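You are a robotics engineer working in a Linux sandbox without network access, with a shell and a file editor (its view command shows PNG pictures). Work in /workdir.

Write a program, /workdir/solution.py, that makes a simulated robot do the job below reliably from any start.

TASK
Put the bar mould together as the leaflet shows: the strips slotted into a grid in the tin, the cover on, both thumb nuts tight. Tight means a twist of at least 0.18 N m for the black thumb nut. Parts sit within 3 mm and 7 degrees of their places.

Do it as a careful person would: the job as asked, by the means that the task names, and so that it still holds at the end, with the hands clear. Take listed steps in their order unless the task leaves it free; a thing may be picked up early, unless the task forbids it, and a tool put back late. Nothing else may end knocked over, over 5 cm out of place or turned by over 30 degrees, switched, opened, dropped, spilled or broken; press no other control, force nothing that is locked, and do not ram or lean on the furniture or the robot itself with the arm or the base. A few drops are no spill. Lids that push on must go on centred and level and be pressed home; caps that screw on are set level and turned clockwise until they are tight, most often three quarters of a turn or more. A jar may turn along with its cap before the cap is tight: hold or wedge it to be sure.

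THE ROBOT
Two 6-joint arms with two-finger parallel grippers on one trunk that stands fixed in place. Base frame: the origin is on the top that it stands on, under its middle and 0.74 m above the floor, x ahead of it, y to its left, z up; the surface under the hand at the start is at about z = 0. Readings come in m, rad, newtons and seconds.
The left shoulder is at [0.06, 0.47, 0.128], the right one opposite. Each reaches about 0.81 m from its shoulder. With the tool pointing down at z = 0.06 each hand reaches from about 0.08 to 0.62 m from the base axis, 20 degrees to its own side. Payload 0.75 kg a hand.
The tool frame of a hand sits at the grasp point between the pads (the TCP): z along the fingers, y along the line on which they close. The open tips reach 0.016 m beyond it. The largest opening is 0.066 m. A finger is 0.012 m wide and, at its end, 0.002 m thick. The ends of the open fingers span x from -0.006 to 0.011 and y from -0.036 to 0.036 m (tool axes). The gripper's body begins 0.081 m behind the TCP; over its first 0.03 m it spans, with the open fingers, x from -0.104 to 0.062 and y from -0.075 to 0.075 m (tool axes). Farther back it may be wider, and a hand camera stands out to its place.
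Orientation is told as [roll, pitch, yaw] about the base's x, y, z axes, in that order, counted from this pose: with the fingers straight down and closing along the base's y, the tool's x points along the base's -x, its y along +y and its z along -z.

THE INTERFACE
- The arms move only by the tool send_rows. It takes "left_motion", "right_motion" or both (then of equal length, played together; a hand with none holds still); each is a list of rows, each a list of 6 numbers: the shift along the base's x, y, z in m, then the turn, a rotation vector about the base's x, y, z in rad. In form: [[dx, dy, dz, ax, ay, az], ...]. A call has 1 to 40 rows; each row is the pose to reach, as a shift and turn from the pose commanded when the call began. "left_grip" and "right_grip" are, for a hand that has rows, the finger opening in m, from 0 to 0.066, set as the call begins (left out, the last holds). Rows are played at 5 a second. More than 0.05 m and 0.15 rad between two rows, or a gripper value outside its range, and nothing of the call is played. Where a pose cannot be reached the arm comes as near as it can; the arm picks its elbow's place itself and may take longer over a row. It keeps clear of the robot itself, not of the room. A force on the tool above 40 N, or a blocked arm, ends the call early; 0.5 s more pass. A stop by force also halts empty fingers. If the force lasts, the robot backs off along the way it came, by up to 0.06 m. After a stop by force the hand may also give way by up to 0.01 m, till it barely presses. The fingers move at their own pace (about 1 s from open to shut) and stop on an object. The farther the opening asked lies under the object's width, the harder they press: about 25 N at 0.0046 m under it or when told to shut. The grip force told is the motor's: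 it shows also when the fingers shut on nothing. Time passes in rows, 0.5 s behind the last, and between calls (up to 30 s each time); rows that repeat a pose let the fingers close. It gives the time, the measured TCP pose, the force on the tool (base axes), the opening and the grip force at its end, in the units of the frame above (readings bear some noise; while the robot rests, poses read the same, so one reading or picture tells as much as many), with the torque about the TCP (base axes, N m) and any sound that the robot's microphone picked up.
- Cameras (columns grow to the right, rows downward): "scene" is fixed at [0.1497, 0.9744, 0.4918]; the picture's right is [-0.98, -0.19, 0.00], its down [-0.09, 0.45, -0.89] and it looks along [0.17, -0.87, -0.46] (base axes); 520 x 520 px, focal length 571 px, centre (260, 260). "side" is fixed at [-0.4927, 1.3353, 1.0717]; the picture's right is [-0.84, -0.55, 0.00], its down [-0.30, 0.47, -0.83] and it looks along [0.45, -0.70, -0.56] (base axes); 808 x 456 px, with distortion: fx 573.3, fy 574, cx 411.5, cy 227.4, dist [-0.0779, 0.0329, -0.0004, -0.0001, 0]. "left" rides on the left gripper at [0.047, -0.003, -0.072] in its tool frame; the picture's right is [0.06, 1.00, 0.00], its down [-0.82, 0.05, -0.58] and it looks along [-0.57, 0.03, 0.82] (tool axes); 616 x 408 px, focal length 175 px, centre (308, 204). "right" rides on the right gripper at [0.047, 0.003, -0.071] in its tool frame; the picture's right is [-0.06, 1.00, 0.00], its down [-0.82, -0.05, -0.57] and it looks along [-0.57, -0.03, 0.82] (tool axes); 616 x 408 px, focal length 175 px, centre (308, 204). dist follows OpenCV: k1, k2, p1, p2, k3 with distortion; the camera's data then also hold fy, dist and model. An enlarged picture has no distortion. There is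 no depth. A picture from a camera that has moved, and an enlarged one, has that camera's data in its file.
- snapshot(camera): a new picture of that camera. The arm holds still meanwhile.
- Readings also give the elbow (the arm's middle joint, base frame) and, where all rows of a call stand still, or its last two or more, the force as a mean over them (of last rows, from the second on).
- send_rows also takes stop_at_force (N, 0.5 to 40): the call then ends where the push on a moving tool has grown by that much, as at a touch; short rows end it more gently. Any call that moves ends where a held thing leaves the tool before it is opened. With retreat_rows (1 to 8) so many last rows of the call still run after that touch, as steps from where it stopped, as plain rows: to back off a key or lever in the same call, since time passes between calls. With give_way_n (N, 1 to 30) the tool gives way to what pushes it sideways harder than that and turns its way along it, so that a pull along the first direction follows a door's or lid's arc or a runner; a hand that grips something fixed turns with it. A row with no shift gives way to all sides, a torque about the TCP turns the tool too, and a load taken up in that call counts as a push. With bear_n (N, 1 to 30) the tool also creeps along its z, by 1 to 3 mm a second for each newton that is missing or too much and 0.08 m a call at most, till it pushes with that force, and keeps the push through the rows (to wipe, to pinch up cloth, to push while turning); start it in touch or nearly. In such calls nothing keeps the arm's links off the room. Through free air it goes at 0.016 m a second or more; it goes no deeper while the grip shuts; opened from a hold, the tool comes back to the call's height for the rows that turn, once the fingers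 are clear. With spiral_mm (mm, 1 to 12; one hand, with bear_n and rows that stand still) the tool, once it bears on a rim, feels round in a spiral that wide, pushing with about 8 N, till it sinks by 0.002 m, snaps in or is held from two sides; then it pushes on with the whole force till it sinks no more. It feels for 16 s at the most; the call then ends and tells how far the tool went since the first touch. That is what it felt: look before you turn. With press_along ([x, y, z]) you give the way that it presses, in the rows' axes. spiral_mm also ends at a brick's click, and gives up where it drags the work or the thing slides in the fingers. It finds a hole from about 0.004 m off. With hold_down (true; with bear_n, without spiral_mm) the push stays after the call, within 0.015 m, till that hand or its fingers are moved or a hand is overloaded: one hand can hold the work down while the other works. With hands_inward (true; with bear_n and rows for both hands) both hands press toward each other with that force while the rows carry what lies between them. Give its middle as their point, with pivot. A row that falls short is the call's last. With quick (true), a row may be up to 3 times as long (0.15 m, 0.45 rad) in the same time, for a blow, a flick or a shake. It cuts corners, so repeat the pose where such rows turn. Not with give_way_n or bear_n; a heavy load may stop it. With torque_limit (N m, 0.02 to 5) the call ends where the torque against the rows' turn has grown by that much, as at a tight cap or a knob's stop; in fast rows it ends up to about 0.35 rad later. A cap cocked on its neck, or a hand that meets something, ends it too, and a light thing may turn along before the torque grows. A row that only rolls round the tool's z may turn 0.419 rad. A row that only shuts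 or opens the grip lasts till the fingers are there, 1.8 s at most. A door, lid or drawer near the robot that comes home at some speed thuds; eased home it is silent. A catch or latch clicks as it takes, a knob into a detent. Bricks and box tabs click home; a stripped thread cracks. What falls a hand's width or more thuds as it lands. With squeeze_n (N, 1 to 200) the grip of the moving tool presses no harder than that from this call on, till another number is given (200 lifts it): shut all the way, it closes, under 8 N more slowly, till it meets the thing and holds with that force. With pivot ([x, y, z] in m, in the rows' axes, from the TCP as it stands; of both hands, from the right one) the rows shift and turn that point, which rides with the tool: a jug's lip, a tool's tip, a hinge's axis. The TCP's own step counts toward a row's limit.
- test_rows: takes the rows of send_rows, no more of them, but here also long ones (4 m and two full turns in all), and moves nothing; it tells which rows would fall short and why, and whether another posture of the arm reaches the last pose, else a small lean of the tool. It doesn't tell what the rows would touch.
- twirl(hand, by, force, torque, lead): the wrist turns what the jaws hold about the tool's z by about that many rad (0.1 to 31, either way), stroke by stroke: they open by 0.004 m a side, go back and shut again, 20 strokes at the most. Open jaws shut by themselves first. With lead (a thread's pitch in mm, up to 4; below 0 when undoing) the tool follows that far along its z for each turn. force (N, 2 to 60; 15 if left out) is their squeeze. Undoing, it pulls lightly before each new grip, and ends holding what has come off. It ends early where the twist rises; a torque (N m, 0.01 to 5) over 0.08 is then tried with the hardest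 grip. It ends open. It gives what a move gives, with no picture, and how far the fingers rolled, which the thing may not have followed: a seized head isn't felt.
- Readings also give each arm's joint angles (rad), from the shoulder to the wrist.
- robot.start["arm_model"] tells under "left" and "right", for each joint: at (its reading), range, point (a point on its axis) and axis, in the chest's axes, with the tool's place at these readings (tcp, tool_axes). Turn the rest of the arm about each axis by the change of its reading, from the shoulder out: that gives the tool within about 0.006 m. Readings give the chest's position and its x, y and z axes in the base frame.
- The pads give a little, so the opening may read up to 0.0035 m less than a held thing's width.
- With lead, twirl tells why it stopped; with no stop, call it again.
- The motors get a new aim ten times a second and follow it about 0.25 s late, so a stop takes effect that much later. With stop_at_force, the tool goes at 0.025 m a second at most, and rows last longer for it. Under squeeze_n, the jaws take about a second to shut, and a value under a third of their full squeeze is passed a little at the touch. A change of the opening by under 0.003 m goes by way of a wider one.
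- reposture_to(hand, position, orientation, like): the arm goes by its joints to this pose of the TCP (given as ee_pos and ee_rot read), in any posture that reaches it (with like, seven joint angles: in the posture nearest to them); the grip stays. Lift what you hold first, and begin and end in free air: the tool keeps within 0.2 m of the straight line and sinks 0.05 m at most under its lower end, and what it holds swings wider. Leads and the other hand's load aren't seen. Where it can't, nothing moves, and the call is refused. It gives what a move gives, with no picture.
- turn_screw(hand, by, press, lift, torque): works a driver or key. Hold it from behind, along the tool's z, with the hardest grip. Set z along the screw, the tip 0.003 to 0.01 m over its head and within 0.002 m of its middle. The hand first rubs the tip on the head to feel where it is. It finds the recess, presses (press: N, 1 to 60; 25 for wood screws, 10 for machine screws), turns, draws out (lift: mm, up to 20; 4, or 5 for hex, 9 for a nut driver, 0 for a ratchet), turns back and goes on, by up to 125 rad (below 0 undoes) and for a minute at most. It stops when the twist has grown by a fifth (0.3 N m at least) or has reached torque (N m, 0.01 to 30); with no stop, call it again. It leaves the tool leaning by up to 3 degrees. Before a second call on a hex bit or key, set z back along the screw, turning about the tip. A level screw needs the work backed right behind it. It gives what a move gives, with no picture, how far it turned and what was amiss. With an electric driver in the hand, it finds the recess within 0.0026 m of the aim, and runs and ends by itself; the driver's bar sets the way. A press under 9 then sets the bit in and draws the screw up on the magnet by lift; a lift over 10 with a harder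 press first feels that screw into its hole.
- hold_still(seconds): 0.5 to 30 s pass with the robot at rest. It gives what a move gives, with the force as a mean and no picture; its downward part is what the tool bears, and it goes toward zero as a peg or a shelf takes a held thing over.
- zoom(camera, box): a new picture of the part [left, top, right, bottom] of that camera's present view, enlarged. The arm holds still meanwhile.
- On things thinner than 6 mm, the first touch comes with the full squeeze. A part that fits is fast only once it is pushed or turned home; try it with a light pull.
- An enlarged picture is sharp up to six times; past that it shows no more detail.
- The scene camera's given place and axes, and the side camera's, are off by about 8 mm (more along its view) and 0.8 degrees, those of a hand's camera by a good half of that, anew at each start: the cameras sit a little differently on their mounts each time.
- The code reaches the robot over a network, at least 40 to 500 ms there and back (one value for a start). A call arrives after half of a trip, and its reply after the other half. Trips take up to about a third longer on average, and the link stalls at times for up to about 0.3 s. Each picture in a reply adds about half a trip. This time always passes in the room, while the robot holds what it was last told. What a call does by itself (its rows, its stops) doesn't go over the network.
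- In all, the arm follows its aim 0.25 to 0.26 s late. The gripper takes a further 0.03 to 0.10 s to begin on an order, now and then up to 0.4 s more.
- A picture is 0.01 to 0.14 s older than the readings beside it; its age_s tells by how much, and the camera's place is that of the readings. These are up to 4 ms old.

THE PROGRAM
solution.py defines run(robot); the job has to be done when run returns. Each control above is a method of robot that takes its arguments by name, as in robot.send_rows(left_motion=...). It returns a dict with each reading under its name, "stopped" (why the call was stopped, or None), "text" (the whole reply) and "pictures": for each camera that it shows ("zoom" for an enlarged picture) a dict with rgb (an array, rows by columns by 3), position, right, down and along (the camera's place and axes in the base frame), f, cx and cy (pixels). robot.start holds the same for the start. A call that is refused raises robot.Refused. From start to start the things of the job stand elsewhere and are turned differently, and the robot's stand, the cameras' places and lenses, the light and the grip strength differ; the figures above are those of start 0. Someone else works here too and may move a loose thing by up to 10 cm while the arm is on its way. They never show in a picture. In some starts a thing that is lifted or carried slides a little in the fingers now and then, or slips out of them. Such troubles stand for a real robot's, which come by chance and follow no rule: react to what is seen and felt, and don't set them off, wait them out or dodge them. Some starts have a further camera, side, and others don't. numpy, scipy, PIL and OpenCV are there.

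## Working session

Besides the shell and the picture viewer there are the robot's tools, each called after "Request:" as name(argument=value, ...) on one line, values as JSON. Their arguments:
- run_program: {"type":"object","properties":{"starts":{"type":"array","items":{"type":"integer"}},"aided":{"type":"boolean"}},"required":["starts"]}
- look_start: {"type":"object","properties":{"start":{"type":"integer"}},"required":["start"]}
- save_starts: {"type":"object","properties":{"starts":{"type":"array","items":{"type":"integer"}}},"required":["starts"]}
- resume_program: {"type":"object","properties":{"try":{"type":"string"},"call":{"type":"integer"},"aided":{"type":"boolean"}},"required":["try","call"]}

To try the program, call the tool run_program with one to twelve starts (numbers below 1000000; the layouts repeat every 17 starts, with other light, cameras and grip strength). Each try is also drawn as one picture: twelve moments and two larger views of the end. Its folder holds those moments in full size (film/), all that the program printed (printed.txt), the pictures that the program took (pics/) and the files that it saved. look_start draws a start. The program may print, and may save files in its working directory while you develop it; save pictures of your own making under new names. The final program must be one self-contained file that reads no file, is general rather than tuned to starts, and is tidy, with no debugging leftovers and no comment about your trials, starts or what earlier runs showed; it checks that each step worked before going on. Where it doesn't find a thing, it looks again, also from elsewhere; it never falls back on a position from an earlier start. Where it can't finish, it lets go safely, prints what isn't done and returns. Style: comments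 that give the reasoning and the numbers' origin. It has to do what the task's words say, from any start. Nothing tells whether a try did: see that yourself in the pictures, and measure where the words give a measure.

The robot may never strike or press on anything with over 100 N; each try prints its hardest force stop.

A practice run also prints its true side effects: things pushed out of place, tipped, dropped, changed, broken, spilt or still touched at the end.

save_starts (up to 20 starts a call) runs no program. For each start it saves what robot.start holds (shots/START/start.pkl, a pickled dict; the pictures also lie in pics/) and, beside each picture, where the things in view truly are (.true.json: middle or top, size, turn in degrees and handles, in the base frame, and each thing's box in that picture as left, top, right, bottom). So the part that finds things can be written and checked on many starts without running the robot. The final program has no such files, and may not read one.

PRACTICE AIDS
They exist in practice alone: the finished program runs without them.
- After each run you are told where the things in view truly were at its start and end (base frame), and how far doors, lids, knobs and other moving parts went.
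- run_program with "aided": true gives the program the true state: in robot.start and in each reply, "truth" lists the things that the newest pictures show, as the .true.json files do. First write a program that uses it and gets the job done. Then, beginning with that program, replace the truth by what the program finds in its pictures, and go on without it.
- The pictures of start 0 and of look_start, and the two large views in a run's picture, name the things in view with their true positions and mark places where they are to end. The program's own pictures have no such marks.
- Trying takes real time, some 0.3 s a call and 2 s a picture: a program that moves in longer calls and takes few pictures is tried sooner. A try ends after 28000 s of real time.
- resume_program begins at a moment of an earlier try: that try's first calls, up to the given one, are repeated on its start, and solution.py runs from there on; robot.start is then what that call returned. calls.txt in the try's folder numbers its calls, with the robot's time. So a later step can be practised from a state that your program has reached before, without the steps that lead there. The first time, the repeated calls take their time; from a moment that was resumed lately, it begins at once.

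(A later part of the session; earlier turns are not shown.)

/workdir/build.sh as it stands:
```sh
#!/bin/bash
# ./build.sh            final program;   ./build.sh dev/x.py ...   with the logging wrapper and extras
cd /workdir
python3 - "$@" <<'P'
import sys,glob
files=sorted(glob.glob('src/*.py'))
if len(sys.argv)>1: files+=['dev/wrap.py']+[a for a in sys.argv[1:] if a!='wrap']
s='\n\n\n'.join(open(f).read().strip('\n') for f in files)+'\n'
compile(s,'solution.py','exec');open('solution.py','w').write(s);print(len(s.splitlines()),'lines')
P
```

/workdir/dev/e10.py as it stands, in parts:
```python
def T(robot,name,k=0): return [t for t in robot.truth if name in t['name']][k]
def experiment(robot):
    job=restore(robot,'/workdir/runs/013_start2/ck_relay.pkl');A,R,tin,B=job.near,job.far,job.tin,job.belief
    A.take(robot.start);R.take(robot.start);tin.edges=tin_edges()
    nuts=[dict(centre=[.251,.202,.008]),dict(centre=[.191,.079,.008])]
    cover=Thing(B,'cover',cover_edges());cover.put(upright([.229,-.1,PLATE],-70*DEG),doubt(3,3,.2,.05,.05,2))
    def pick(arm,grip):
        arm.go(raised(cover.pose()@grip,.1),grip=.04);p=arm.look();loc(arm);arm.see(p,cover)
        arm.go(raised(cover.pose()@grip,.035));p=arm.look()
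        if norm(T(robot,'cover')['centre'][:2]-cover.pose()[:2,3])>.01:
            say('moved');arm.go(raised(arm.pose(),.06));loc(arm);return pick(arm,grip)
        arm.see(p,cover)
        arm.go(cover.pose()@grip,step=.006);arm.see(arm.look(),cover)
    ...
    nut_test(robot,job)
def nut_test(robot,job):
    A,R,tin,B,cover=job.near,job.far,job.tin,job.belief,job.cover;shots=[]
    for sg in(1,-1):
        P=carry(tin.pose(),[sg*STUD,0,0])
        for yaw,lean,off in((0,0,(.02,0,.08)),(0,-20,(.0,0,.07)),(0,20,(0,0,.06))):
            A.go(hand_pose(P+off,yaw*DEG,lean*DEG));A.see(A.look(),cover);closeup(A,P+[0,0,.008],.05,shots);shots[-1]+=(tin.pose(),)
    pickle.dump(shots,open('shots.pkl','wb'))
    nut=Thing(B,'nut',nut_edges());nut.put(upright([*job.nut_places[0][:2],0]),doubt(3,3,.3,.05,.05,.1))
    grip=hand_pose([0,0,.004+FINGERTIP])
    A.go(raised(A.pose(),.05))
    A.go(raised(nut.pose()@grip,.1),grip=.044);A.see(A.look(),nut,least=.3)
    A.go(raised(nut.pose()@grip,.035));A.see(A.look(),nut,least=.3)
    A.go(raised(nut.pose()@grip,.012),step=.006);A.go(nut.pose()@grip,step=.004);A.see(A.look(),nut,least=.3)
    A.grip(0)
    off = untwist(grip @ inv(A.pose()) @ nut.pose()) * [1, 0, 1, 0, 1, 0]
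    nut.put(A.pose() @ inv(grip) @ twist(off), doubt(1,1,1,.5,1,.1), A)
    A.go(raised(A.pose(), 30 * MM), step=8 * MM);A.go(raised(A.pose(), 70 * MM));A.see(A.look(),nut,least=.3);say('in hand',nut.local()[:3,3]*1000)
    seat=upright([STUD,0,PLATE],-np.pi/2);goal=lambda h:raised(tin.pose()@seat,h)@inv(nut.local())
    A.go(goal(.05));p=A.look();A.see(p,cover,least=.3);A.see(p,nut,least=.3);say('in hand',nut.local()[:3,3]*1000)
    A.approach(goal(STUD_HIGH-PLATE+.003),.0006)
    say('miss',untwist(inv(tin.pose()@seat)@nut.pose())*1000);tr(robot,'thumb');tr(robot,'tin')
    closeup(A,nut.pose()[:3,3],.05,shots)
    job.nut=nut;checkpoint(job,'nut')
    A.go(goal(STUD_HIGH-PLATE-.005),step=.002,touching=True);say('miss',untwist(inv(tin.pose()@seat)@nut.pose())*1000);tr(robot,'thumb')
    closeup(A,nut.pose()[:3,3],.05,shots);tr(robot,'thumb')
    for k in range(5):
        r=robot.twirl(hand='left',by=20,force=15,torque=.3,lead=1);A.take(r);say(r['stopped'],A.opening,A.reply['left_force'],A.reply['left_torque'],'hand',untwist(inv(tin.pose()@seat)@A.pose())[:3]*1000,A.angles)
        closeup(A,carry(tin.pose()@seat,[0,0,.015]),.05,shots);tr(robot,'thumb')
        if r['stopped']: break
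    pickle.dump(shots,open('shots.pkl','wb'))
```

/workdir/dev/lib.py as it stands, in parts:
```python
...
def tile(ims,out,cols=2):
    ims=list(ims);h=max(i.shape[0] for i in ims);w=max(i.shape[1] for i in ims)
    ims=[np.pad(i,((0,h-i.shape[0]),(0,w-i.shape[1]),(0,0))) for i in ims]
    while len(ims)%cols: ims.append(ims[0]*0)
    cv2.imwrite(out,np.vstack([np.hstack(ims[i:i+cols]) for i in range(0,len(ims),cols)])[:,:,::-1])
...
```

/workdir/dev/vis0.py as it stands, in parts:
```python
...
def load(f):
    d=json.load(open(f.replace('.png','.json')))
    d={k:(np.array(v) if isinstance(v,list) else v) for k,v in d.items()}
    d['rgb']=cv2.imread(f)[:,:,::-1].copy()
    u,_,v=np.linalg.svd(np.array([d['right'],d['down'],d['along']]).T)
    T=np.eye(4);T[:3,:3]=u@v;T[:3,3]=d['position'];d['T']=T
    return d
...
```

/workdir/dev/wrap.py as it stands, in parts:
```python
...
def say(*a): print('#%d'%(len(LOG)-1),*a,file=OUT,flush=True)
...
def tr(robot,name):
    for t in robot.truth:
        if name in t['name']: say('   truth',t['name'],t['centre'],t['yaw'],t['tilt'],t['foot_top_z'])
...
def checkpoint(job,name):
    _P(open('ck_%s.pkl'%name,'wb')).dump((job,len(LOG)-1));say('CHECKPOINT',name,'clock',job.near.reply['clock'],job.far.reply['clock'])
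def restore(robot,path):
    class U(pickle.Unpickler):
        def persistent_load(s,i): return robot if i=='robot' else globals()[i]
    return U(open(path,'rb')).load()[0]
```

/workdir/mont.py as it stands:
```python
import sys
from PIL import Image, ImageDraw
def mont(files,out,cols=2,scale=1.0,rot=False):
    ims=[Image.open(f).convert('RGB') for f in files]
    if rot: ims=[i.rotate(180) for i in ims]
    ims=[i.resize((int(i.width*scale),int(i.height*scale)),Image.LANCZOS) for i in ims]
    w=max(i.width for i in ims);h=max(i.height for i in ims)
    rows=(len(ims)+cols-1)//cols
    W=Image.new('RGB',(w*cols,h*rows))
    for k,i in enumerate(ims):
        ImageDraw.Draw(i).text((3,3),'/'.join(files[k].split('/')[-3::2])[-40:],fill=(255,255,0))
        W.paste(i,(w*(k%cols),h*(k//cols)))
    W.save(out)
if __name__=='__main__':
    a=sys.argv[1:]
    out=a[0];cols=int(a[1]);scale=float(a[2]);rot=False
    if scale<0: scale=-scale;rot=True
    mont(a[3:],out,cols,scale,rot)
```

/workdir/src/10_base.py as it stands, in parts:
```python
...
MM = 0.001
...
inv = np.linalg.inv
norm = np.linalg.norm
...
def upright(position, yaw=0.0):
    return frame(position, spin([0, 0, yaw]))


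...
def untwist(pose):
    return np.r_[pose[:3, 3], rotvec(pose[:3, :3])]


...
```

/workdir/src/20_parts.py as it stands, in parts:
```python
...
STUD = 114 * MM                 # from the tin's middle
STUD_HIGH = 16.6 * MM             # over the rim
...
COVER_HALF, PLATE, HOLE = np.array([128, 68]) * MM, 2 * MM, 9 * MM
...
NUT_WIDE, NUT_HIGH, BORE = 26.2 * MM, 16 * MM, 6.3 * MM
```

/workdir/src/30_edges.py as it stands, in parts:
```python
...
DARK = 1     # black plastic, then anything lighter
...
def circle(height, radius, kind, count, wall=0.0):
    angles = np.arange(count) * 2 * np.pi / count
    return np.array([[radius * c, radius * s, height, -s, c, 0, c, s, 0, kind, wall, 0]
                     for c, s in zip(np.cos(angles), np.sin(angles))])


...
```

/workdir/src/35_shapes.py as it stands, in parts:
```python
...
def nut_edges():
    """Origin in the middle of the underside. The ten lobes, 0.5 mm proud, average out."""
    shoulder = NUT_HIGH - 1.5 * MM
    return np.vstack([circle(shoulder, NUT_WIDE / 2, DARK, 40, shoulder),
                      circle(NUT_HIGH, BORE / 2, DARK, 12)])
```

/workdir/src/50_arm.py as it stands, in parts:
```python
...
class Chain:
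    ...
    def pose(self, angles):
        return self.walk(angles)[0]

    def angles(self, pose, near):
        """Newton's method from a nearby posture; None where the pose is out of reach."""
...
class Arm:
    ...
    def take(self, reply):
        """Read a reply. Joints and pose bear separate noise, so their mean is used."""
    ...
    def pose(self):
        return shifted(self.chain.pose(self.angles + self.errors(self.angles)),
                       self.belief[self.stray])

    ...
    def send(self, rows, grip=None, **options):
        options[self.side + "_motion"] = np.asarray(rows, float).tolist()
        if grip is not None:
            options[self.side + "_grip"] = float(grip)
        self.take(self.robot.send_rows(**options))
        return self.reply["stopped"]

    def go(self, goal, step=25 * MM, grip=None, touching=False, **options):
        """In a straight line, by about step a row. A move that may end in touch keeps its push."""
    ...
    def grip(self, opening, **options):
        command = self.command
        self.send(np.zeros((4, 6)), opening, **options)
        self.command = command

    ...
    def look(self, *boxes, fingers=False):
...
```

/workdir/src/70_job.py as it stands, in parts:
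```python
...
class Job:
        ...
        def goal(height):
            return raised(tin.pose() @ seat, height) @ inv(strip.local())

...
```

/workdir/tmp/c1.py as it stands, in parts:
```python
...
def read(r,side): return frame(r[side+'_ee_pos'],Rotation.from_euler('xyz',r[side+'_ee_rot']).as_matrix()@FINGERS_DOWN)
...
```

Request:
resume_program(try="013_start2", call=38, aided=true)

```text
start 2: the program ran to its end; ended at 153 s after 49 calls; force stops 0; side effects: none; picture: runs/015_start2/film.png
truly, at the start (base frame, m): long slotted strip middle [0.241, 0.4, 0.019], turned -90.0 degrees; long slotted strip middle [0.277, 0.4, 0.019], turned -90.0 degrees; long slotted strip middle [0.313, 0.4, 0.019], turned -90.0 degrees; short slotted strip middle [0.349, 0.4, 0.019], turned -90.0 degrees; short slotted strip middle [0.385, 0.4, 0.019], turned -90.0 degrees; short slotted strip middle [0.421, 0.4, 0.019], turned -90.0 degrees; short slotted strip middle [0.457, 0.4, 0.019], turned -90.0 degrees; short slotted strip middle [0.493, 0.4, 0.019], turned -90.0 degrees; bar mould cover middle [0.308, -0.135, 0.016], turned -1.0 degrees; black thumb nut middle [0.251, 0.202, 0.008], turned -87.0 degrees; black thumb nut middle [0.191, 0.079, 0.008], turned 57.0 degrees; thin guide pillar middle [0.437, -0.37, 0.054], turned -90.0 degrees; dark punch middle [0.367, -0.37, 0.032], turned -90.0 degrees; thick guide pillar middle [0.437, -0.31, 0.054], turned -90.0 degrees; brass stop pin middle [0.302, -0.37, 0.019], turned -90.0 degrees; dark punch middle [0.367, -0.31, 0.032], turned -90.0 degrees
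truly, at the end (base frame, m): long slotted strip middle [0.241, 0.4, 0.019], turned -90.0 degrees; long slotted strip middle [0.277, 0.4, 0.019], turned -90.0 degrees; long slotted strip middle [0.313, 0.4, 0.019], turned -90.0 degrees; short slotted strip middle [0.349, 0.4, 0.019], turned -90.0 degrees; short slotted strip middle [0.385, 0.4, 0.019], turned -90.0 degrees; short slotted strip middle [0.421, 0.4, 0.019], turned -90.0 degrees; short slotted strip middle [0.457, 0.4, 0.019], turned -90.0 degrees; short slotted strip middle [0.493, 0.4, 0.019], turned -90.0 degrees; bar mould cover middle [0.369, 0.134, 0.058], turned 90.0 degrees; black thumb nut middle [0.251, 0.202, 0.008], turned -87.0 degrees; black thumb nut middle [0.191, 0.079, 0.008], turned 57.0 degrees; bar mould tin middle [0.368, 0.135, 0.032], turned -90.0 degrees; dark punch middle [0.367, -0.37, 0.032], turned -90.0 degrees; dark punch middle [0.367, -0.31, 0.032], turned -90.0 degrees; brass stop pin middle [0.302, -0.37, 0.019], turned -90.0 degrees; brass stop pin middle [0.302, -0.31, 0.019], turned -90.0 degrees
~~~~~~~~~~~~~~~~~~~^^^^^^^
  File "solution.py", line 929, in experiment
    nut_test(robot,job)
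    ~~~~~~~~^^^^^^^^^^^
  File "solution.py", line 935, in nut_test
    A.go(hand_pose(P+off,yaw*DEG,lean*DEG));A.see(A.look(),cover);closeup(A,P+[0,0,.008],.05,shots);shots[-1]+=(tin.pose(),)
    ~~~~^^^^^^^^^^^^^^^^^^^^^^^^^^^^^^^^^^^
  File "solution.py", line 842, in _go2
    r=_go(s,goal,*a,**k);say('go',s.side[0],goal[:3,3]*1000,'off',gap(goal,s.pose())*1000,'F',s.reply[s.side+'_force'],'w',s.opening);return r
  File "solution.py", line 630, in go
    raise Trouble(f"the {self.side} arm does not reach {goal[:3, 3].round(3)}")
<run_path>.Trouble: the left arm does not reach [0.37 0.02 0.1 ]

calls 50 real 66
```

```bash
cd /workdir; cut -c1-200 runs/015_start2/trace.txt | sed -n '22,62p'; P=runs/015_start2; ls $P/pics | tail -22 | grep png | tr '\n' ' '; tail -20 $P/calls.txt | tr '\n' ';'
```

```text
#16 see l tin OK 38/90  tw [ 0.07 -0.    0.14 -0.15  0.81 -1.05] st [-0.13  0.09  0.01 -0.    0.05  0.02]
#16    truth bar mould cover [0.406, 0.087, 0.109] 90.0 1 [0.091, 0.126]
#16 believe [405.74  88.05  94.3 ] [-3.4   0.7   0.12 -0.    0.  ]
#17 go l [365.64 133.86  92.8 ] off [ 0.62 -0.17 -3.88  1.57  7.31 -1.46] F [9.6, -9.6, -3.0] w 0.0133
#18 go l [367.63 135.27  84.17] off [ 2.16 -0.27  3.23 -2.13 -5.81 -5.08] F [6.6, -7.0, -2.2] w 0.0133
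#19 go l [365.64 133.86  92.8 ] off [-0.67  0.32 -2.19  0.48  1.35  2.34] F [3.6, -2.3, -8.7] w 0.0133
#20 go l [367.63 135.27  81.17] off [-0.15  0.15  2.46 -5.35  1.17  2.18] F [-0.2, 1.6, 1.2] w 0.0133
#21 go l [365.64 133.86  92.8 ] off [-1.5   1.17 -3.02  5.43  6.57  1.58] F [0.7, -0.4, -9.1] w 0.0133
#22 go l [367.63 135.27  81.17] off [-1.31 -0.71  1.42  4.14 -3.95 -0.96] F [-0.1, -1.4, 1.1] w 0.0133
#23 go l [365.64 133.86  92.8 ] off [-1.94  1.77 -5.04  5.98  7.14  4.33] F [1.2, -0.6, -8.7] w 0.0133
#24 go l [367.63 135.27  81.17] off [-2.19  1.06 -0.53 -7.47 -2.58 -0.34] F [0.5, -1.2, 1.8] w 0.0133
#25 go l [365.64 133.86  92.8 ] off [-0.59  1.57 -3.58  8.09  9.42  3.19] F [0.0, -0.1, -8.7] w 0.0133
#26 go l [367.63 135.27  81.17] off [ 0.1   0.01 -0.3   4.25 -2.84 -0.47] F [1.5, -1.0, 1.9] w 0.0133
#27 see l cover OK 89/89  tw [  0.88   0.41  -1.18   2.75 -16.65  -1.79] st [ 0.   -0.27  0.15 -6.44  6.81  0.69]
#27    truth bar mould cover [0.368, 0.134, 0.076] 90.0 1 [0.057, 0.094]
#27 miss [ 0.52  0.13 18.35  0.94 -9.19 -0.34]
#28 go l [367.48 135.67  73.34] off [ 0.6  -0.11 -0.26 -1.1   0.11 -1.91] F [0.9, -0.4, 1.1] w 0.0133
#29 go l [367.48 135.67  58.34] off [ 1.23 -0.2   3.68 -2.45 -5.2   2.6 ] F [3.7, -1.6, 11.4] w 0.0133
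#30 see l cover OK 80/87  tw [ 0.17  0.01 -0.19 -5.25  4.66 -1.16] st [ 0.06 -0.27  0.04 -8.69  8.91  0.08]
#30 miss [ 0.36  1.21 -0.26  2.9  -0.59  1.71]
#31 grip l 0.04 w 0.0401 0.1
#32 go l [368.98 135.54  93.07] off [ 1.19 -1.3  -2.19  1.73  3.8   8.11] F [1.3, -1.2, -5.3] w 0.0401
#33 go l [370.17 134.24 150.88] off [ 0.58 -1.59  2.77 -4.54 -2.97  3.47] F [1.8, -1.0, -5.3] w 0.0401
#34 see l cover OK 188/197  tw [ 1.11 -0.06  0.09 -4.86  3.67  0.09] st [ 0.96 -0.08  0.1  -4.72  3.71  0.02]
#34    truth bar mould cover [0.369, 0.134, 0.058] 90.0 0 [0.042, 0.074]
#34 miss [1.2  1.54 0.11 0.07 2.82 0.65]
#34 CHECKPOINT cover clock 132.4 75.8
#35 go l [387.32 248.8  121.19] off [  1.4   -1.76   3.8    5.92 -12.94  -0.22] F [8.1, -6.1, -1.2] w 0.0401
#36 see l cover OK 120/139  tw [-1.41  0.28 -0.21  1.23 -1.16  0.2 ] st [ 0.3  -0.13  0.03 -3.68  3.42  0.03]
#38 go l [367.32 248.8  111.19] off [-0.54  2.24  2.53  2.04  2.74  6.13] F [6.8, -6.1, -0.2] w 0.0401
#39 see l cover OK 149/151  tw [ 0.16  0.18  1.52 -1.01 -5.07 -1.2 ] st [ 0.13  0.09  0.13 -5.52  2.74 -0.85]
#41 go l [367.32 248.8  101.19] off [  2.41   1.6    4.    -8.64 -14.9    3.38] F [-9.0, 5.2, -1.6] w 0.0401
#42 see l cover OK 142/150  tw [-0.12  0.2  -0.42  0.25 -0.05 -0.18] st [ 0.05  0.08  0.09 -5.43  2.59 -1.07]
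#44 go l [387.38  20.89 121.2 ] off [-2.05 -2.04 -1.11 -3.32  1.31 -1.16] F [-10.4, 15.2, -3.7] w 0.0401
#45 see l cover OK 140/162  tw [ 0.16  0.5  -0.32  0.16 -0.25  0.53] st [ 0.2   0.31 -0.03 -5.49  2.87 -0.36]
#47 go l [367.38  20.89 111.2 ] off [-1.16 -0.13 -5.15 10.64 11.07  3.1 ] F [7.5, -13.4, 0.7] w 0.0401
#48 see l cover OK 133/141  tw [-0.33  0.96 -0.01 -2.13 -1.91 -0.29] st [ 0.26  0.4  -0.08 -5.89  2.54  0.11]
#49 Traceback (most recent call last):
  File "solution.py", line 854, in run
    try: (globals().get('experiment') or _run)(robot)
         ~~~~~~~~~~~~~~~~~~~~~~~~~~~~~~~~~~~~~^^^^^^^
093_zoom.png 095_zoom.png 096_zoom.png 099_zoom.png 100_zoom.png 102_zoom.png 103_zoom.png 106_zoom.png 107_zoom.png 109_zoom.png 110_zoom.png 68 125.2 s zoom;69 129.1 s send_rows;70 130.9 s send_rows;71 132.4 s send_rows;72 132.7 s zoom;73 137.7 s send_rows;74 138.0 s zoom;75 138.6 s zoom;76 140.6 s send_rows;77 140.9 s zoom;78 141.5 s zoom;79 144.2 s send_rows;80 144.4 s zoom;81 145.0 s zoom;82 148.4 s send_rows;83 148.6 s zoom;84 149.2 s zoom;85 151.6 s send_rows;86 151.8 s zoom;87 152.4 s zoom;
```

```bash
cd /workdir; P=runs/015_start2/pics; python3 mont.py tmp/a.png 3 1 $P/096_zoom.png $P/100_zoom.png $P/103_zoom.png $P/107_zoom.png $P/110_zoom.png runs/015_start2/ov0036.jpg
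```

```text
(no output)
```

View /workdir/tmp/a.png

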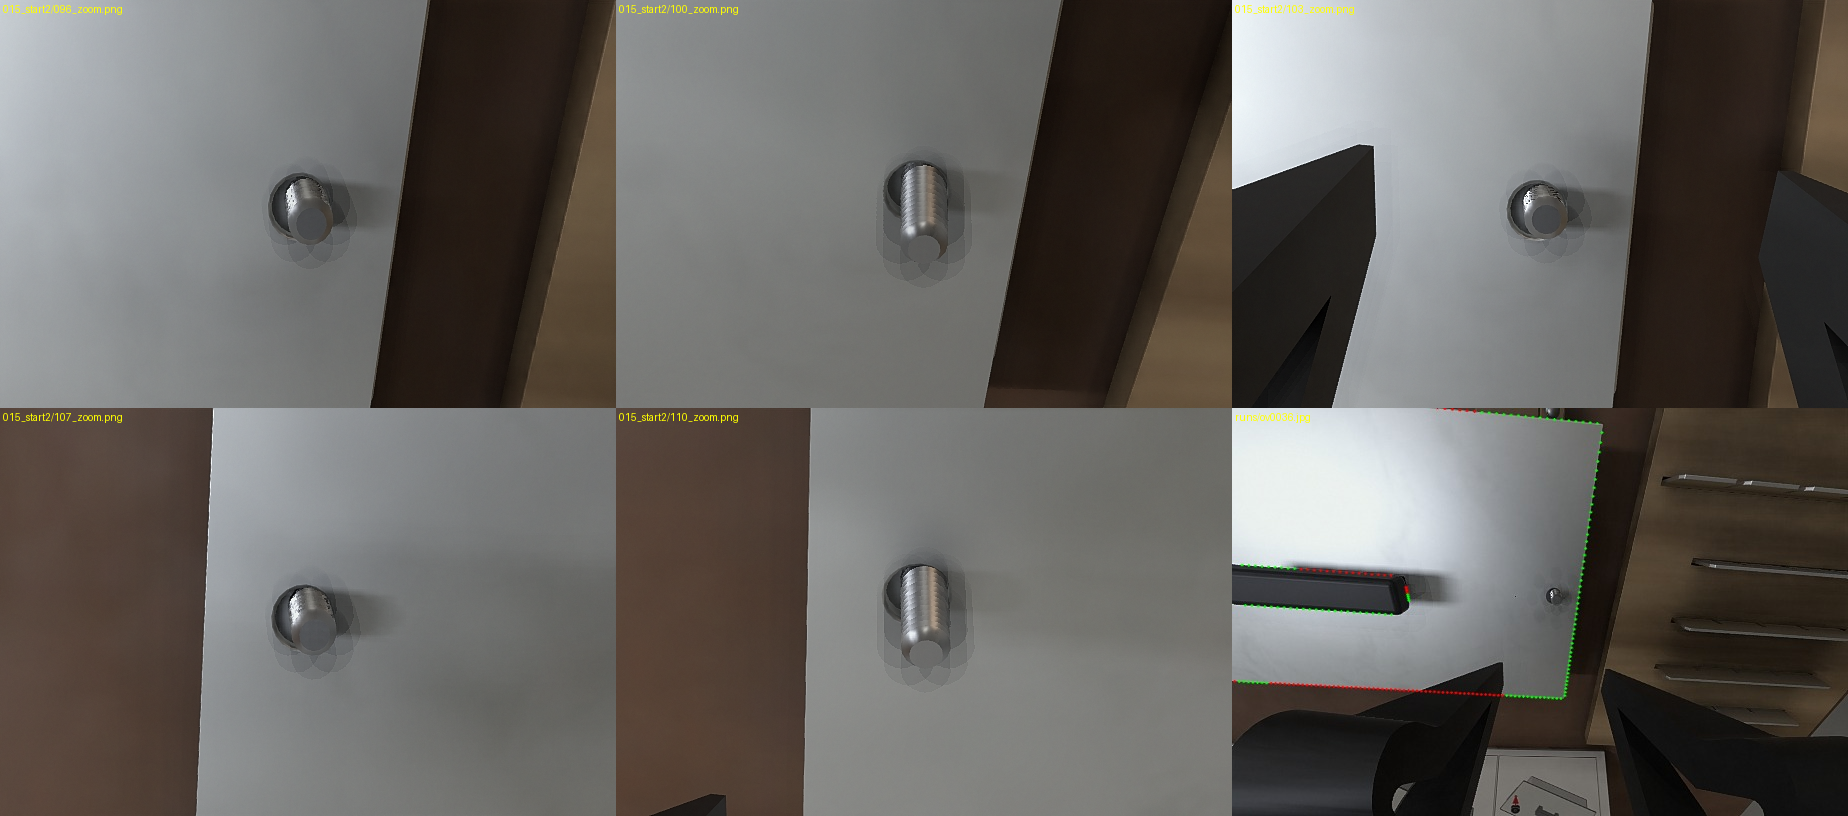

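```bash
cd /workdir; python3 - <<'E'
s=open('dev/e10.py').read()
a=s.index("def nut_test")
s='''def experiment(robot):
    job=restore(robot,'/workdir/runs/015_start2/ck_cover.pkl');job.near.take(robot.start);job.far.take(robot.start)
    nut_test(robot,job)
'''+s[a:]
a=s.index("    for sg in(1,-1):");b=s.index("    nut=Thing")
s=s[:a]+s[b:]
open('dev/e11.py','w').write(s)
E
./build.sh dev/aid.py dev/e11.py
```

```text
921 lines
```

Request:
resume_program(try="015_start2", call=72, aided=true)

```text
start 2: the program ran to its end; ended at 515 s after 33 calls; force stops 0; side effects: none; picture: runs/016_start2/film.png
truly, at the start (base frame, m): long slotted strip middle [0.241, 0.4, 0.019], turned -90.0 degrees; long slotted strip middle [0.277, 0.4, 0.019], turned -90.0 degrees; long slotted strip middle [0.313, 0.4, 0.019], turned -90.0 degrees; short slotted strip middle [0.349, 0.4, 0.019], turned -90.0 degrees; short slotted strip middle [0.385, 0.4, 0.019], turned -90.0 degrees; short slotted strip middle [0.421, 0.4, 0.019], turned -90.0 degrees; short slotted strip middle [0.457, 0.4, 0.019], turned -90.0 degrees; short slotted strip middle [0.493, 0.4, 0.019], turned -90.0 degrees; bar mould cover middle [0.308, -0.135, 0.016], turned -1.0 degrees; black thumb nut middle [0.251, 0.202, 0.008], turned -87.0 degrees; black thumb nut middle [0.191, 0.079, 0.008], turned 57.0 degrees; thin guide pillar middle [0.437, -0.37, 0.054], turned -90.0 degrees; dark punch middle [0.367, -0.37, 0.032], turned -90.0 degrees; thick guide pillar middle [0.437, -0.31, 0.054], turned -90.0 degrees; brass stop pin middle [0.302, -0.37, 0.019], turned -90.0 degrees; dark punch middle [0.367, -0.31, 0.032], turned -90.0 degrees
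truly, at the end (base frame, m): long slotted strip middle [0.241, 0.4, 0.019], turned -90.0 degrees; long slotted strip middle [0.277, 0.4, 0.019], turned -90.0 degrees; long slotted strip middle [0.313, 0.4, 0.019], turned -90.0 degrees; short slotted strip middle [0.349, 0.4, 0.019], turned -90.0 degrees; short slotted strip middle [0.385, 0.4, 0.019], turned -90.0 degrees; short slotted strip middle [0.421, 0.4, 0.019], turned -90.0 degrees; short slotted strip middle [0.457, 0.4, 0.019], turned -90.0 degrees; short slotted strip middle [0.493, 0.4, 0.019], turned -90.0 degrees; bar mould cover middle [0.369, 0.134, 0.058], turned 90.0 degrees; black thumb nut middle [0.368, 0.248, 0.055], turned -158.0 degrees; black thumb nut middle [0.191, 0.079, 0.008], turned 57.0 degrees; bar mould tin middle [0.368, 0.134, 0.032], turned -90.0 degrees; dark punch middle [0.367, -0.37, 0.032], turned -90.0 degrees; dark punch middle [0.367, -0.31, 0.032], turned -90.0 degrees; brass stop pin middle [0.302, -0.37, 0.019], turned -90.0 degrees; brass stop pin middle [0.302, -0.31, 0.019], turned -90.0 degrees
calls 34 real 285
```

```bash
cd /workdir; cut -c1-330 runs/016_start2/trace.txt | grep -v '0.191, 0.079'; cat > tmp/s1.py <<'E'
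import sys; sys.path.insert(0,'dev')
from lib import *
S=pickle.load(open('runs/016_start2/shots.pkl','rb'))
O=[cv2.imread(f)[:,:,::-1] for f in sorted(glob.glob('runs/016_start2/ov*'))]
tile([cv2.resize(s[1],(616,408)) for s in S[:3]]+O[1:3]+O[4:5],'tmp/a.png',3)
E
python3 tmp/s1.py
```

```text
#1 go l [371.16 132.27 203.86] off [ 1.33 -0.8   2.17 -4.96 -3.62  2.63] F [0.4, 0.0, -5.2] w 0.0404
#2 go l [251.  202.  120.5] off [ 1.21 -0.42  5.62  8.24 -9.43 -1.33] F [5.7, -8.5, 0.8] w 0.0443
#3 see l nut OK 44/52  tw [ 1.57  0.99 -0.55  0.45 -1.28  0.03] st [ 1.35  0.88 -0.06  0.   -0.05 -0.  ]
#4 go l [252.35 202.88  55.44] off [-2.01  2.32  0.82  2.45 -9.9  -6.44] F [-0.2, -0.3, 3.8] w 0.0443
#5 see l nut OK 38/52  tw [ 0.86 -0.53 -1.49  1.81  0.17  0.32] st [ 1.41  0.9  -0.24  0.   -0.1   0.  ]
#6 go l [252.41 202.9   32.26] off [-2.96  3.4  -3.27  9.24 12.74  5.18] F [-2.2, 2.2, 2.4] w 0.0443
#7 go l [252.41 202.9   20.26] off [-1.27  0.91 -2.18  6.68  4.13  1.79] F [0.4, 0.0, 8.3] w 0.044
#8 see l nut OK 34/52  tw [ 0.46  0.31 -1.04  0.81  1.16  0.27] st [ 1.63  1.   -0.32 -0.02 -0.11 -0.  ]
#9 grip l 0 w 0.0259 33.2
#10 go l [251.27 201.58  48.6 ] off [-1.16  2.55 -4.16  7.96  1.97  2.46] F [1.4, -0.8, -7.1] w 0.0259
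#11 go l [250.11 204.13 114.44] off [ 0.45 -0.58  1.6  -1.63 -1.54 -0.5 ] F [1.1, -0.6, -7.2] w 0.0259
#12 see l nut OK 28/41  tw [  1.63   0.44  -1.03   2.95 -27.79   0.12] st [  1.39   0.39  -0.79   1.14 -18.72   0.  ]
#12 in hand [-2.75  0.39 19.71]
#13 go l [364.92 248.46 112.96] off [ 0.33  0.79  0.88 -1.38 -1.89 -0.41] F [-6.9, 4.6, -1.3] w 0.0259
#14 see l cover OK 137/163  tw [-2.14  0.01  0.44 -1.31  0.82  1.57] st [-0.18 -0.5   0.68 -4.85  5.02  0.04]
#14 see l nut OK 29/43  tw [  0.79  -0.04  -0.78  -0.2  -20.16   0.04] st [  1.85   0.34  -1.28   1.19 -31.29   0.  ]
#14 in hand [-3.21  0.34 20.19]
#15 go l [364.22 248.63  93.15] off [ 1.46 -1.99  0.06 -4.44  2.56  1.12] F [1.5, -0.8, 2.9] w 0.0259
#16 go l [364.71 248.58  84.11] off [-0.68  0.75 -2.11  5.11  0.78  0.17] F [1.3, -0.7, 3.8] w 0.0259
#17 go l [364.22 248.63  93.15] off [ 0.08  1.12 -2.85  5.92 13.77  2.12] F [1.6, -0.3, -6.4] w 0.0259
#18 go l [364.71 248.58  81.11] off [-0.83 -0.82 -1.23  3.1   0.94 -3.72] F [0.3, -0.9, 4.1] w 0.0259
#19 go l [364.22 248.63  93.15] off [-0.2   1.3  -1.81  0.37  7.1   1.29] F [3.4, -2.0, -4.4] w 0.0259
#20 go l [364.71 248.58  81.11] off [ 0.46 -0.05  0.46  4.39  1.97 -1.22] F [0.9, -0.5, 3.7] w 0.0259
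#20 miss [ 0.41  0.03 18.06  4.39  1.97 -1.22]
#20    truth black thumb nut [0.365, 0.248, 0.073] -87.0 2 [0.064, 0.081]
#20    truth bar mould tin [0.368, 0.135, 0.032] -90.0 0 [0.006, 0.058]
#21 CHECKPOINT nut clock 164.2 131.5
#22 go l [364.71 248.58  73.11] off [ 0.09  0.75  1.45  4.94  2.75 -1.16] F [0.5, -0.2, 5.3] w 0.0259
#22 miss [ 0.03  0.85 11.05  4.94  2.75 -1.16]
#22    truth black thumb nut [0.364, 0.249, 0.066] -87.0 2 [0.058, 0.075]
#23    truth black thumb nut [0.364, 0.249, 0.066] -87.0 2 [0.058, 0.075]
#24 TEXT twirl fingers rolled: 5.428 | strokes: 4
#24 None 0.0658 [2.7, -1.8, 1.6] [0.14, 0.16, -0.05] hand [-0.22 -1.48 20.94] [ 0.61  0.22  1.85  0.04  1.11 -2.67]
#25    truth black thumb nut [0.368, 0.248, 0.058] -36.0 0 [0.05, 0.066]
#26 TEXT twirl fingers rolled: 6.283 | strokes: 3
#26 None 0.0658 [4.2, -1.4, 0.0] [0.17, 0.14, -0.04] hand [ 0.28 -1.12 18.46] [ 0.61  0.23  1.85  0.03  1.1  -2.69]
#27    truth black thumb nut [0.368, 0.248, 0.057] -45.0 0 [0.049, 0.065]
#28 TEXT twirl fingers rolled: 2.042 | strokes: 3
#28 None 0.0661 [3.2, -1.4, 3.6] [0.12, 0.14, -0.04] hand [-0.42 -1.84 18.54] [ 0.62  0.23  1.85  0.01  1.1  -3.06]
#29    truth black thumb nut [0.367, 0.248, 0.057] -155.0 0 [0.049, 0.065]
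#30 TEXT twirl fingers rolled: 5.952 | strokes: 4
#30 None 0.0655 [-1.0, 1.0, -0.8] [0.05, 0.01, 0.0] hand [-1.97  0.44 19.57] [ 0.62  0.24  1.83  0.    1.15 -2.99]
#31    truth black thumb nut [0.368, 0.248, 0.056] -143.0 0 [0.048, 0.064]
#32 TEXT twirl fingers rolled: 6.528 | strokes: 4
#32 None 0.0658 [1.1, -1.3, 0.8] [0.09, 0.14, 0.03] hand [-0.18 -0.52 20.29] [ 0.63  0.25  1.81 -0.01  1.17 -2.75]
#33    truth black thumb nut [0.368, 0.248, 0.055] -158.0 0 [0.047, 0.063]
```

View /workdir/tmp/a.png

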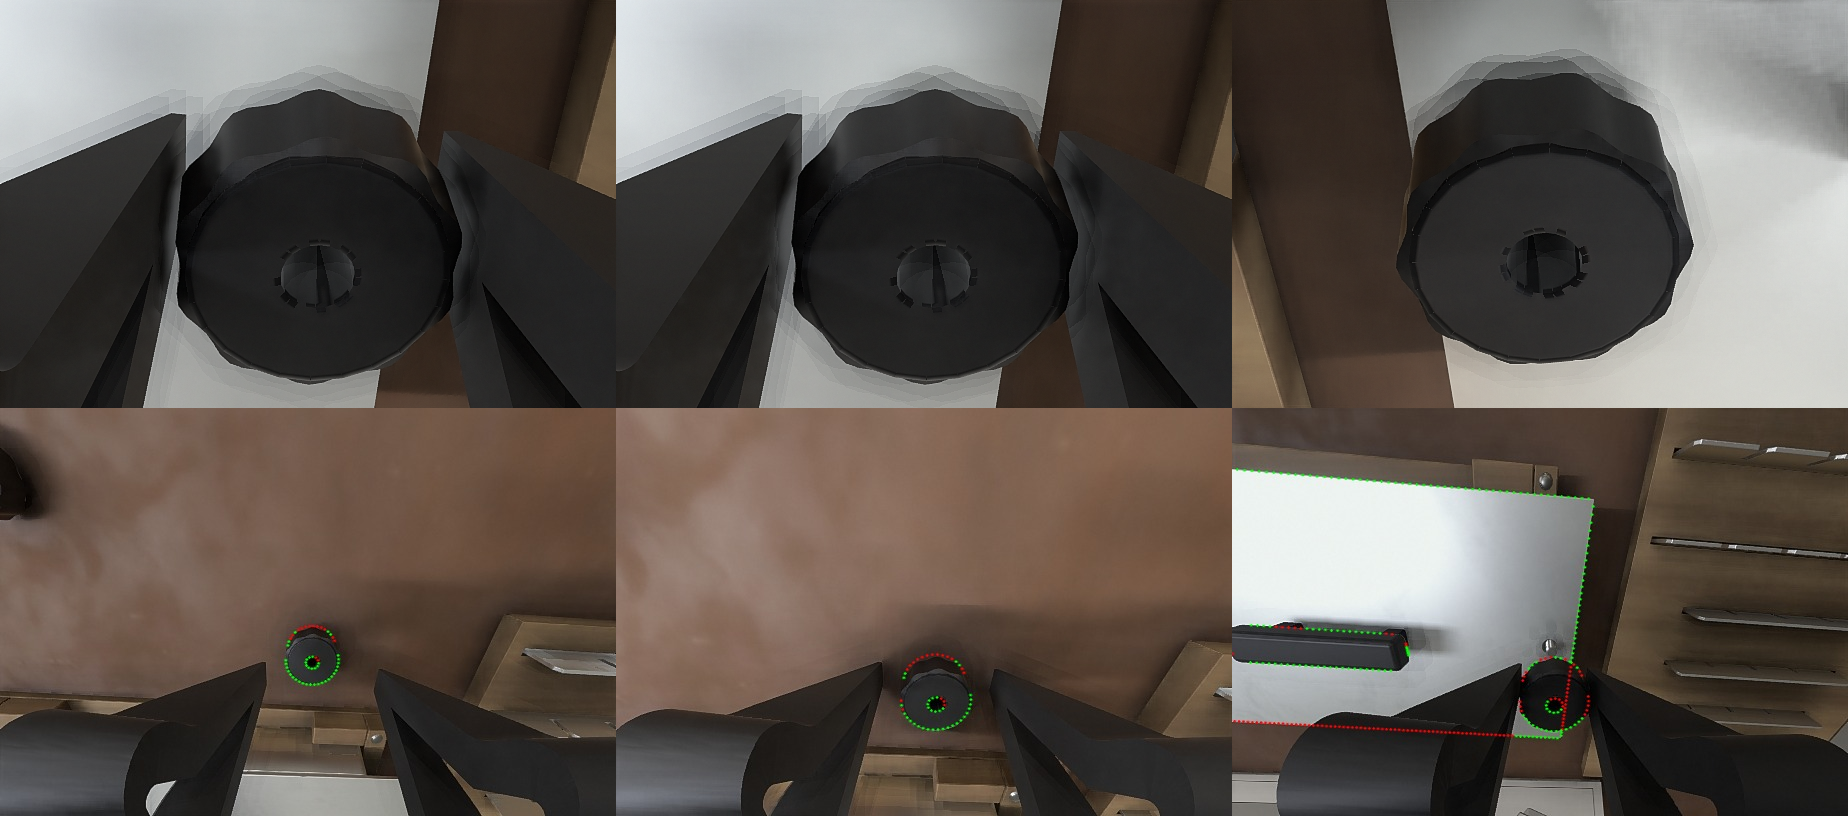

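```bash
cd /workdir
cat > tmp/s5.py <<'E'
import sys; sys.path.insert(0,'dev')
from lib import *
from scipy.optimize import least_squares
S=pickle.load(open('runs/012_start2/shots.pkl','rb'))
# hand-picked: bore centre, top-disc near/far/left/right, near lobe tip at shoulder, same lobe at foot
P={2:dict(bore=(1544-1232,246),near=(1545-1232,138),far=(1545-1232,340),sh=(1546-1232,121),ft=(1543-1232,85)),
   3:dict(bore=(309,672-408),near=(312,576-408),far=(308,752-408),sh=(313,558-408),ft=(311,495-408))}
for k,p in P.items():
    _,rgb,f,c,cam,pt=S[k]
    ray=lambda u:cam[:3,:3]@np.r_[(np.array(u)-c)/f,1]
    onz=lambda u,z:cam[:3,3]+ray(u)*(z-cam[2,3])/ray(u)[2]
    O=onz(p['bore'],.016);print('centre',O*1000,'disc',norm(onz(p['near'],.016)-O)*1000,norm(onz(p['far'],.016)-O)*1000)
    for n in('sh','ft'):
        zs=np.arange(-.003,.017,.0001);r=np.array([norm((onz(p[n],z)-O)[:2]) for z in zs]);print(n,zs[np.argmin(abs(r-.0135))]*1000)
E
python3 tmp/s5.py
```

```text
centre [251.9561 202.0736  16.    ] disc 12.091132291457678 11.914989433949097
sh 15.099999999999971
ft 4.999999999999986
centre [252.3468 202.5409  16.    ] disc 12.044549600687251 11.972388486689194
sh 15.19999999999997
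ft 4.7999999999999865
```

```bash
cd /workdir; python3 - <<'E'
p='src/35_shapes.py';s=open(p).read()
s=s.replace('''    shoulder = NUT_HIGH - 1.5 * MM
    return np.vstack([circle(shoulder, NUT_WIDE / 2, DARK, 40, shoulder),''','''    return np.vstack([circle(NUT_HIGH - MM, NUT_WIDE / 2, DARK, 40, wall=10 * MM),''')
open(p,'w').write(s)
s=open('dev/e11.py').read()
a=s.index("    job.nut=nut;checkpoint")
s=s[:a]+'''    job.nut=nut;checkpoint(job,'nut')
    A.go(goal(STUD_HIGH-PLATE-.010),step=.002,touching=True);say('miss',untwist(inv(tin.pose()@seat)@nut.pose())*1000);tr(robot,'thumb')
    A.look();tr(robot,'thumb')
    A.grip(.036)
    def state(n): say(n,'stop',A.reply['stopped'],'w',A.opening,A.reply['left_finger_force'],A.reply['left_force'],A.reply['left_torque'],'hand',untwist(inv(tin.pose()@seat)@A.pose())[:3]*1000,'q6 %.2f'%A.angles[5],A.reply['clock'])
    def roll(q6,sink=0,step=.3,**o):
        by=A.angles[5]-q6;n=int(abs(by)/step)+1;ax=A.command[:3,2]
        A.send([np.r_[ax*sink*k/n,ax*by*k/n] for k in range(1,n+1)],**o);state('roll')
    state('open')
    for k in range(9):
        roll(2.85)
        A.send([[0]*6],0,squeeze_n=15);state('shut')
        roll(-2.85,.0009,torque_limit=.12)
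        st=A.reply['stopped']
        if st: break
        A.send([[0]*6],.036);A.look();tr(robot,'thumb')
    robot.hold_still(seconds=1);state('held');A.look();tr(robot,'thumb');checkpoint(job,'down')
    A.send([[0]*6],.036);roll(1.5);A.send([[0]*6],0);state('shut')
    for k in range(6): roll(A.angles[5]-.03,0,.015)
    A.send([[0]*6],.036);A.look();tr(robot,'thumb')
    r=robot.twirl(hand='left',by=3,force=15,torque=.3,lead=1);A.take(r);state('twirl');A.look();tr(robot,'thumb')
    pickle.dump(shots,open('shots.pkl','wb'))
'''
open('dev/e11.py','w').write(s)
E
./build.sh dev/aid.py dev/e11.py
```

```text
934 lines
```

Request:
resume_program(try="015_start2", call=72, aided=true)

```text
start 2: the program ran to its end; ended at 260 s after 63 calls; force stops 0; side effects: none; picture: runs/017_start2/film.png
truly, at the start (base frame, m): long slotted strip middle [0.241, 0.4, 0.019], turned -90.0 degrees; long slotted strip middle [0.277, 0.4, 0.019], turned -90.0 degrees; long slotted strip middle [0.313, 0.4, 0.019], turned -90.0 degrees; short slotted strip middle [0.349, 0.4, 0.019], turned -90.0 degrees; short slotted strip middle [0.385, 0.4, 0.019], turned -90.0 degrees; short slotted strip middle [0.421, 0.4, 0.019], turned -90.0 degrees; short slotted strip middle [0.457, 0.4, 0.019], turned -90.0 degrees; short slotted strip middle [0.493, 0.4, 0.019], turned -90.0 degrees; bar mould cover middle [0.308, -0.135, 0.016], turned -1.0 degrees; black thumb nut middle [0.251, 0.202, 0.008], turned -87.0 degrees; black thumb nut middle [0.191, 0.079, 0.008], turned 57.0 degrees; thin guide pillar middle [0.437, -0.37, 0.054], turned -90.0 degrees; dark punch middle [0.367, -0.37, 0.032], turned -90.0 degrees; thick guide pillar middle [0.437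, -0.31, 0.054], turned -90.0 degrees; brass stop pin middle [0.302, -0.37, 0.019], turned -90.0 degrees; dark punch middle [0.367, -0.31, 0.032], turned -90.0 degrees
truly, at the end (base frame, m): long slotted strip middle [0.241, 0.4, 0.019], turned -90.0 degrees; long slotted strip middle [0.277, 0.4, 0.019], turned -90.0 degrees; long slotted strip middle [0.313, 0.4, 0.019], turned -90.0 degrees; short slotted strip middle [0.349, 0.4, 0.019], turned -90.0 degrees; short slotted strip middle [0.385, 0.4, 0.019], turned -90.0 degrees; short slotted strip middle [0.421, 0.4, 0.019], turned -90.0 degrees; short slotted strip middle [0.457, 0.4, 0.019], turned -90.0 degrees; short slotted strip middle [0.493, 0.4, 0.019], turned -90.0 degrees; bar mould cover middle [0.368, 0.134, 0.058], turned 90.0 degrees; black thumb nut middle [0.367, 0.249, 0.055], turned -52.0 degrees; black thumb nut middle [0.191, 0.079, 0.008], turned 57.0 degrees; bar mould tin middle [0.367, 0.135, 0.032], turned -90.0 degrees; dark punch middle [0.367, -0.37, 0.032], turned -90.0 degrees; dark punch middle [0.367, -0.31, 0.032], turned -90.0 degrees; brass stop pin middle [0.302, -0.37, 0.019], turned -90.0 degrees; brass stop pin middle [0.302, -0.31, 0.019], turned -90.0 degrees
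calls 64 real 115
```

```bash
cd /workdir; cut -c1-230 runs/017_start2/trace.txt | grep -v '0.191, 0.079' | grep -v ' go l'
```

```text
#3 see l nut OK 48/52  tw [ 1.15  0.65  0.06 -0.2  -0.14 -0.02] st [ 1.08  0.63  0.01 -0.01  0.   -0.  ]
#5 see l nut OK 48/52  tw [ 0.37 -0.49 -0.31  0.12  0.42  0.09] st [ 1.03  0.64 -0.05 -0.02  0.01 -0.  ]
#8 see l nut OK 39/52  tw [ 0.03  0.43 -0.8   0.49  1.94  0.2 ] st [ 1.19  0.64 -0.09 -0.05  0.05  0.  ]
#9 grip l 0 w 0.0257 32.4
#12 see l nut OK 36/40  tw [-0.38  0.07  0.39 -2.01  7.06 -0.07] st [-0.29  0.08  0.3  -1.07  4.43  0.  ]
#12 in hand [-0.89  0.08 18.34]
#14 see l cover OK 134/161  tw [-1.98  0.18  0.46 -1.93  0.49  3.17] st [-0.1  -0.36  0.43 -5.4   4.8   1.02]
#14 see l nut OK 35/40  tw [-0.04 -0.09 -0.   -2.44  4.43 -0.05] st [-0.38 -0.01  0.34 -2.33  7.25  0.  ]
#14 in hand [-0.81 -0.01 18.31]
#26 miss [ 0.54  0.61 17.85  3.43 -4.09  0.14]
#26    truth black thumb nut [0.367, 0.249, 0.07] -87.0 1 [0.062, 0.078]
#26    truth bar mould tin [0.368, 0.135, 0.032] -90.0 0 [0.006, 0.058]
#27 CHECKPOINT nut clock 171.0 131.5
#28 miss [ 0.44  0.04  6.01  1.83 -2.04  0.78]
#28    truth black thumb nut [0.367, 0.248, 0.058] -87.0 0 [0.05, 0.066]
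#29    truth black thumb nut [0.367, 0.248, 0.058] -87.0 0 [0.05, 0.066]
#30 grip l 0.036 w 0.0359 0.0
#30 open stop None w 0.0359 0.0 [-0.8, 0.3, 1.0] [0.11, 0.03, -0.05] hand [-0.34 -0.09 24.36] q6 0.66 177.1
#31 roll stop None w 0.0359 0.0 [2.7, -2.5, 2.2] [0.05, 0.22, 0.06] hand [-2.32 -0.39 20.76] q6 2.84 179.4
#32 shut stop None w 0.0253 12.3 [-1.3, 1.3, 0.7] [-0.04, -0.3, -0.05] hand [-1.99  0.7  20.45] q6 2.84 180.9
#33 roll stop None w 0.0253 12.8 [1.0, 0.1, 3.5] [0.19, 0.19, 0.09] hand [-2.18  0.78 19.51] q6 -2.84 187.1
#35    truth black thumb nut [0.366, 0.249, 0.058] -54.0 0 [0.05, 0.066]
#36 roll stop None w 0.0361 0.1 [0.6, -0.8, -0.1] [-0.04, 0.05, 0.02] hand [-1.78  0.07 18.11] q6 2.83 193.5
#37 shut stop None w 0.0249 12.6 [2.7, -3.0, 4.3] [0.16, 0.2, 0.0] hand [-1.55  0.68 17.8 ] q6 2.84 195.2
#38 roll stop None w 0.0249 12.9 [3.9, -2.9, 3.6] [0.22, 0.17, 0.03] hand [-1.75  0.72 17.67] q6 -2.83 202.2
#40    truth black thumb nut [0.366, 0.249, 0.057] -19.0 0 [0.049, 0.065]
#41 roll stop None w 0.036 0.0 [2.4, -2.2, 3.4] [0.06, 0.21, -0.01] hand [-1.55 -1.62 17.86] q6 2.83 208.8
#42 shut stop None w 0.0249 12.6 [5.1, -2.5, 5.8] [0.1, 0.25, 0.01] hand [-0.63 -0.2  17.98] q6 2.84 210.3
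#43 roll stop None w 0.0249 13.1 [1.3, -0.5, 1.7] [-0.09, -0.19, 0.05] hand [-1.35  0.46 17.61] q6 -2.83 218.0
#45    truth black thumb nut [0.366, 0.248, 0.056] 17.0 0 [0.048, 0.064]
#46 roll stop None w 0.0361 0.0 [2.7, -1.7, 1.4] [0.1, 0.18, 0.04] hand [-1.64 -0.12 17.91] q6 2.85 224.2
#47 shut stop None w 0.0252 12.3 [-1.3, 1.8, 0.1] [-0.08, -0.3, -0.05] hand [-0.91  0.83 18.01] q6 2.85 225.8
#48 STOPPED send_rows stopped in row 17 (left hand): the torque grew by the amount asked; the commanded pose is now the measured one
#48 roll stop stopped in row 17 (left hand): the torque grew by the amount asked; the commanded pose is now the measured one w 0.0247 16.1 [0.4, 0.8, 1.4] [0.07, 0.11, -0.08] hand [-1.87 -0.03 17.67] q6 -1.50 232.7
#49 held stop stopped in row 17 (left hand): the torque grew by the amount asked; the commanded pose is now the measured one w 0.0247 16.1 [0.4, 0.8, 1.4] [0.07, 0.11, -0.08] hand [-1.87 -0.03 17.67] q6 -1.50 232.7
#50    truth black thumb nut [0.366, 0.249, 0.055] 130.0 0 [0.047, 0.063]
#50 CHECKPOINT down clock 232.7 131.5
#52 roll stop None w 0.036 0.3 [-7.1, 4.7, -0.1] [-0.11, -0.16, 0.02] hand [-3.13 -0.27 19.35] q6 1.50 238.8
#53 shut stop None w 0.0254 12.6 [1.2, -0.4, 2.5] [0.13, 0.18, -0.02] hand [-3.03 -0.34 18.97] q6 1.50 240.3
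#54 roll stop None w 0.0254 12.7 [-0.6, 0.7, 3.1] [0.21, 0.21, 0.02] hand [-2.87 -0.45 18.97] q6 1.48 241.7
#55 roll stop None w 0.0254 12.4 [-0.8, 0.2, 2.8] [0.15, 0.04, 0.02] hand [-2.87 -0.45 18.97] q6 1.45 243.0
#56 roll stop None w 0.0254 12.9 [0.3, -0.7, 1.9] [0.1, 0.08, 0.02] hand [-2.87 -0.41 18.92] q6 1.42 244.3
#57 roll stop None w 0.0254 12.6 [2.8, -3.1, 4.0] [0.23, 0.16, 0.03] hand [-2.87 -0.4  18.92] q6 1.38 245.7
#58 roll stop None w 0.0254 12.4 [3.2, -1.9, 5.3] [0.19, 0.18, 0.01] hand [-2.65 -0.29 19.29] q6 1.35 247.0
#59 roll stop None w 0.0254 12.8 [-0.6, -0.7, 2.4] [0.15, 0.1, 0.0] hand [-3.07 -0.23 18.92] q6 1.33 248.3
#61    truth black thumb nut [0.366, 0.249, 0.055] 120.0 0 [0.047, 0.063]
#62 TEXT twirl fingers rolled: 3.002 | strokes: 2
#62 twirl stop None w 0.0403 0.3 [-2.5, 3.4, 0.4] [0.12, 0.13, -0.01] hand [ 0.47  1.35 18.44] q6 -1.68 259.1
#63    truth black thumb nut [0.367, 0.249, 0.055] -52.0 0 [0.047, 0.063]
```

```bash
cd /workdir; tail -1 runs/017_start2/calls.txt; python3 - <<'E'
s=open('dev/e11.py').read()
a=s.index("    def state(n)");b=s.index("    state('open')")
s='''def experiment(robot):
    job=restore(robot,'/workdir/runs/017_start2/ck_down.pkl');A,tin=job.near,job.tin;A.take(robot.start)
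    seat=upright([STUD,0,PLATE],-np.pi/2)
'''+s[a:b]+'''    for k in range(6):
        roll(2.85)
        A.send([[0]*6],0,squeeze_n=15);state('shut')
        roll(-2.85,.0009,torque_limit=.22)
        st=A.reply['stopped']
        if st: break
        A.send([[0]*6],.036);A.look();tr(robot,'thumb')
    A.take(robot.hold_still(seconds=1));state('held');A.look();tr(robot,'thumb');checkpoint(job,'down')
    A.send([[0]*6],.036);state('open');roll(1.5);A.send([[0]*6],0,squeeze_n=200);state('shut');A.look();tr(robot,'thumb')
    for k in range(8):
        roll(A.angles[5]-.02,0,.01)
        if k%3==1: A.look();tr(robot,'thumb')
        if abs(A.reply['left_torque'][2])>.33: break
    A.send([[0]*6],.036);A.look();tr(robot,'thumb');state('open')
    r=robot.twirl(hand='left',by=3,force=15,torque=.3,lead=1);A.take(r);state('twirl');A.look();tr(robot,'thumb')
'''
open('dev/e12.py','w').write(s)
E
./build.sh dev/aid.py dev/e12.py
```

```text
135 259.4 s zoom
914 lines
```

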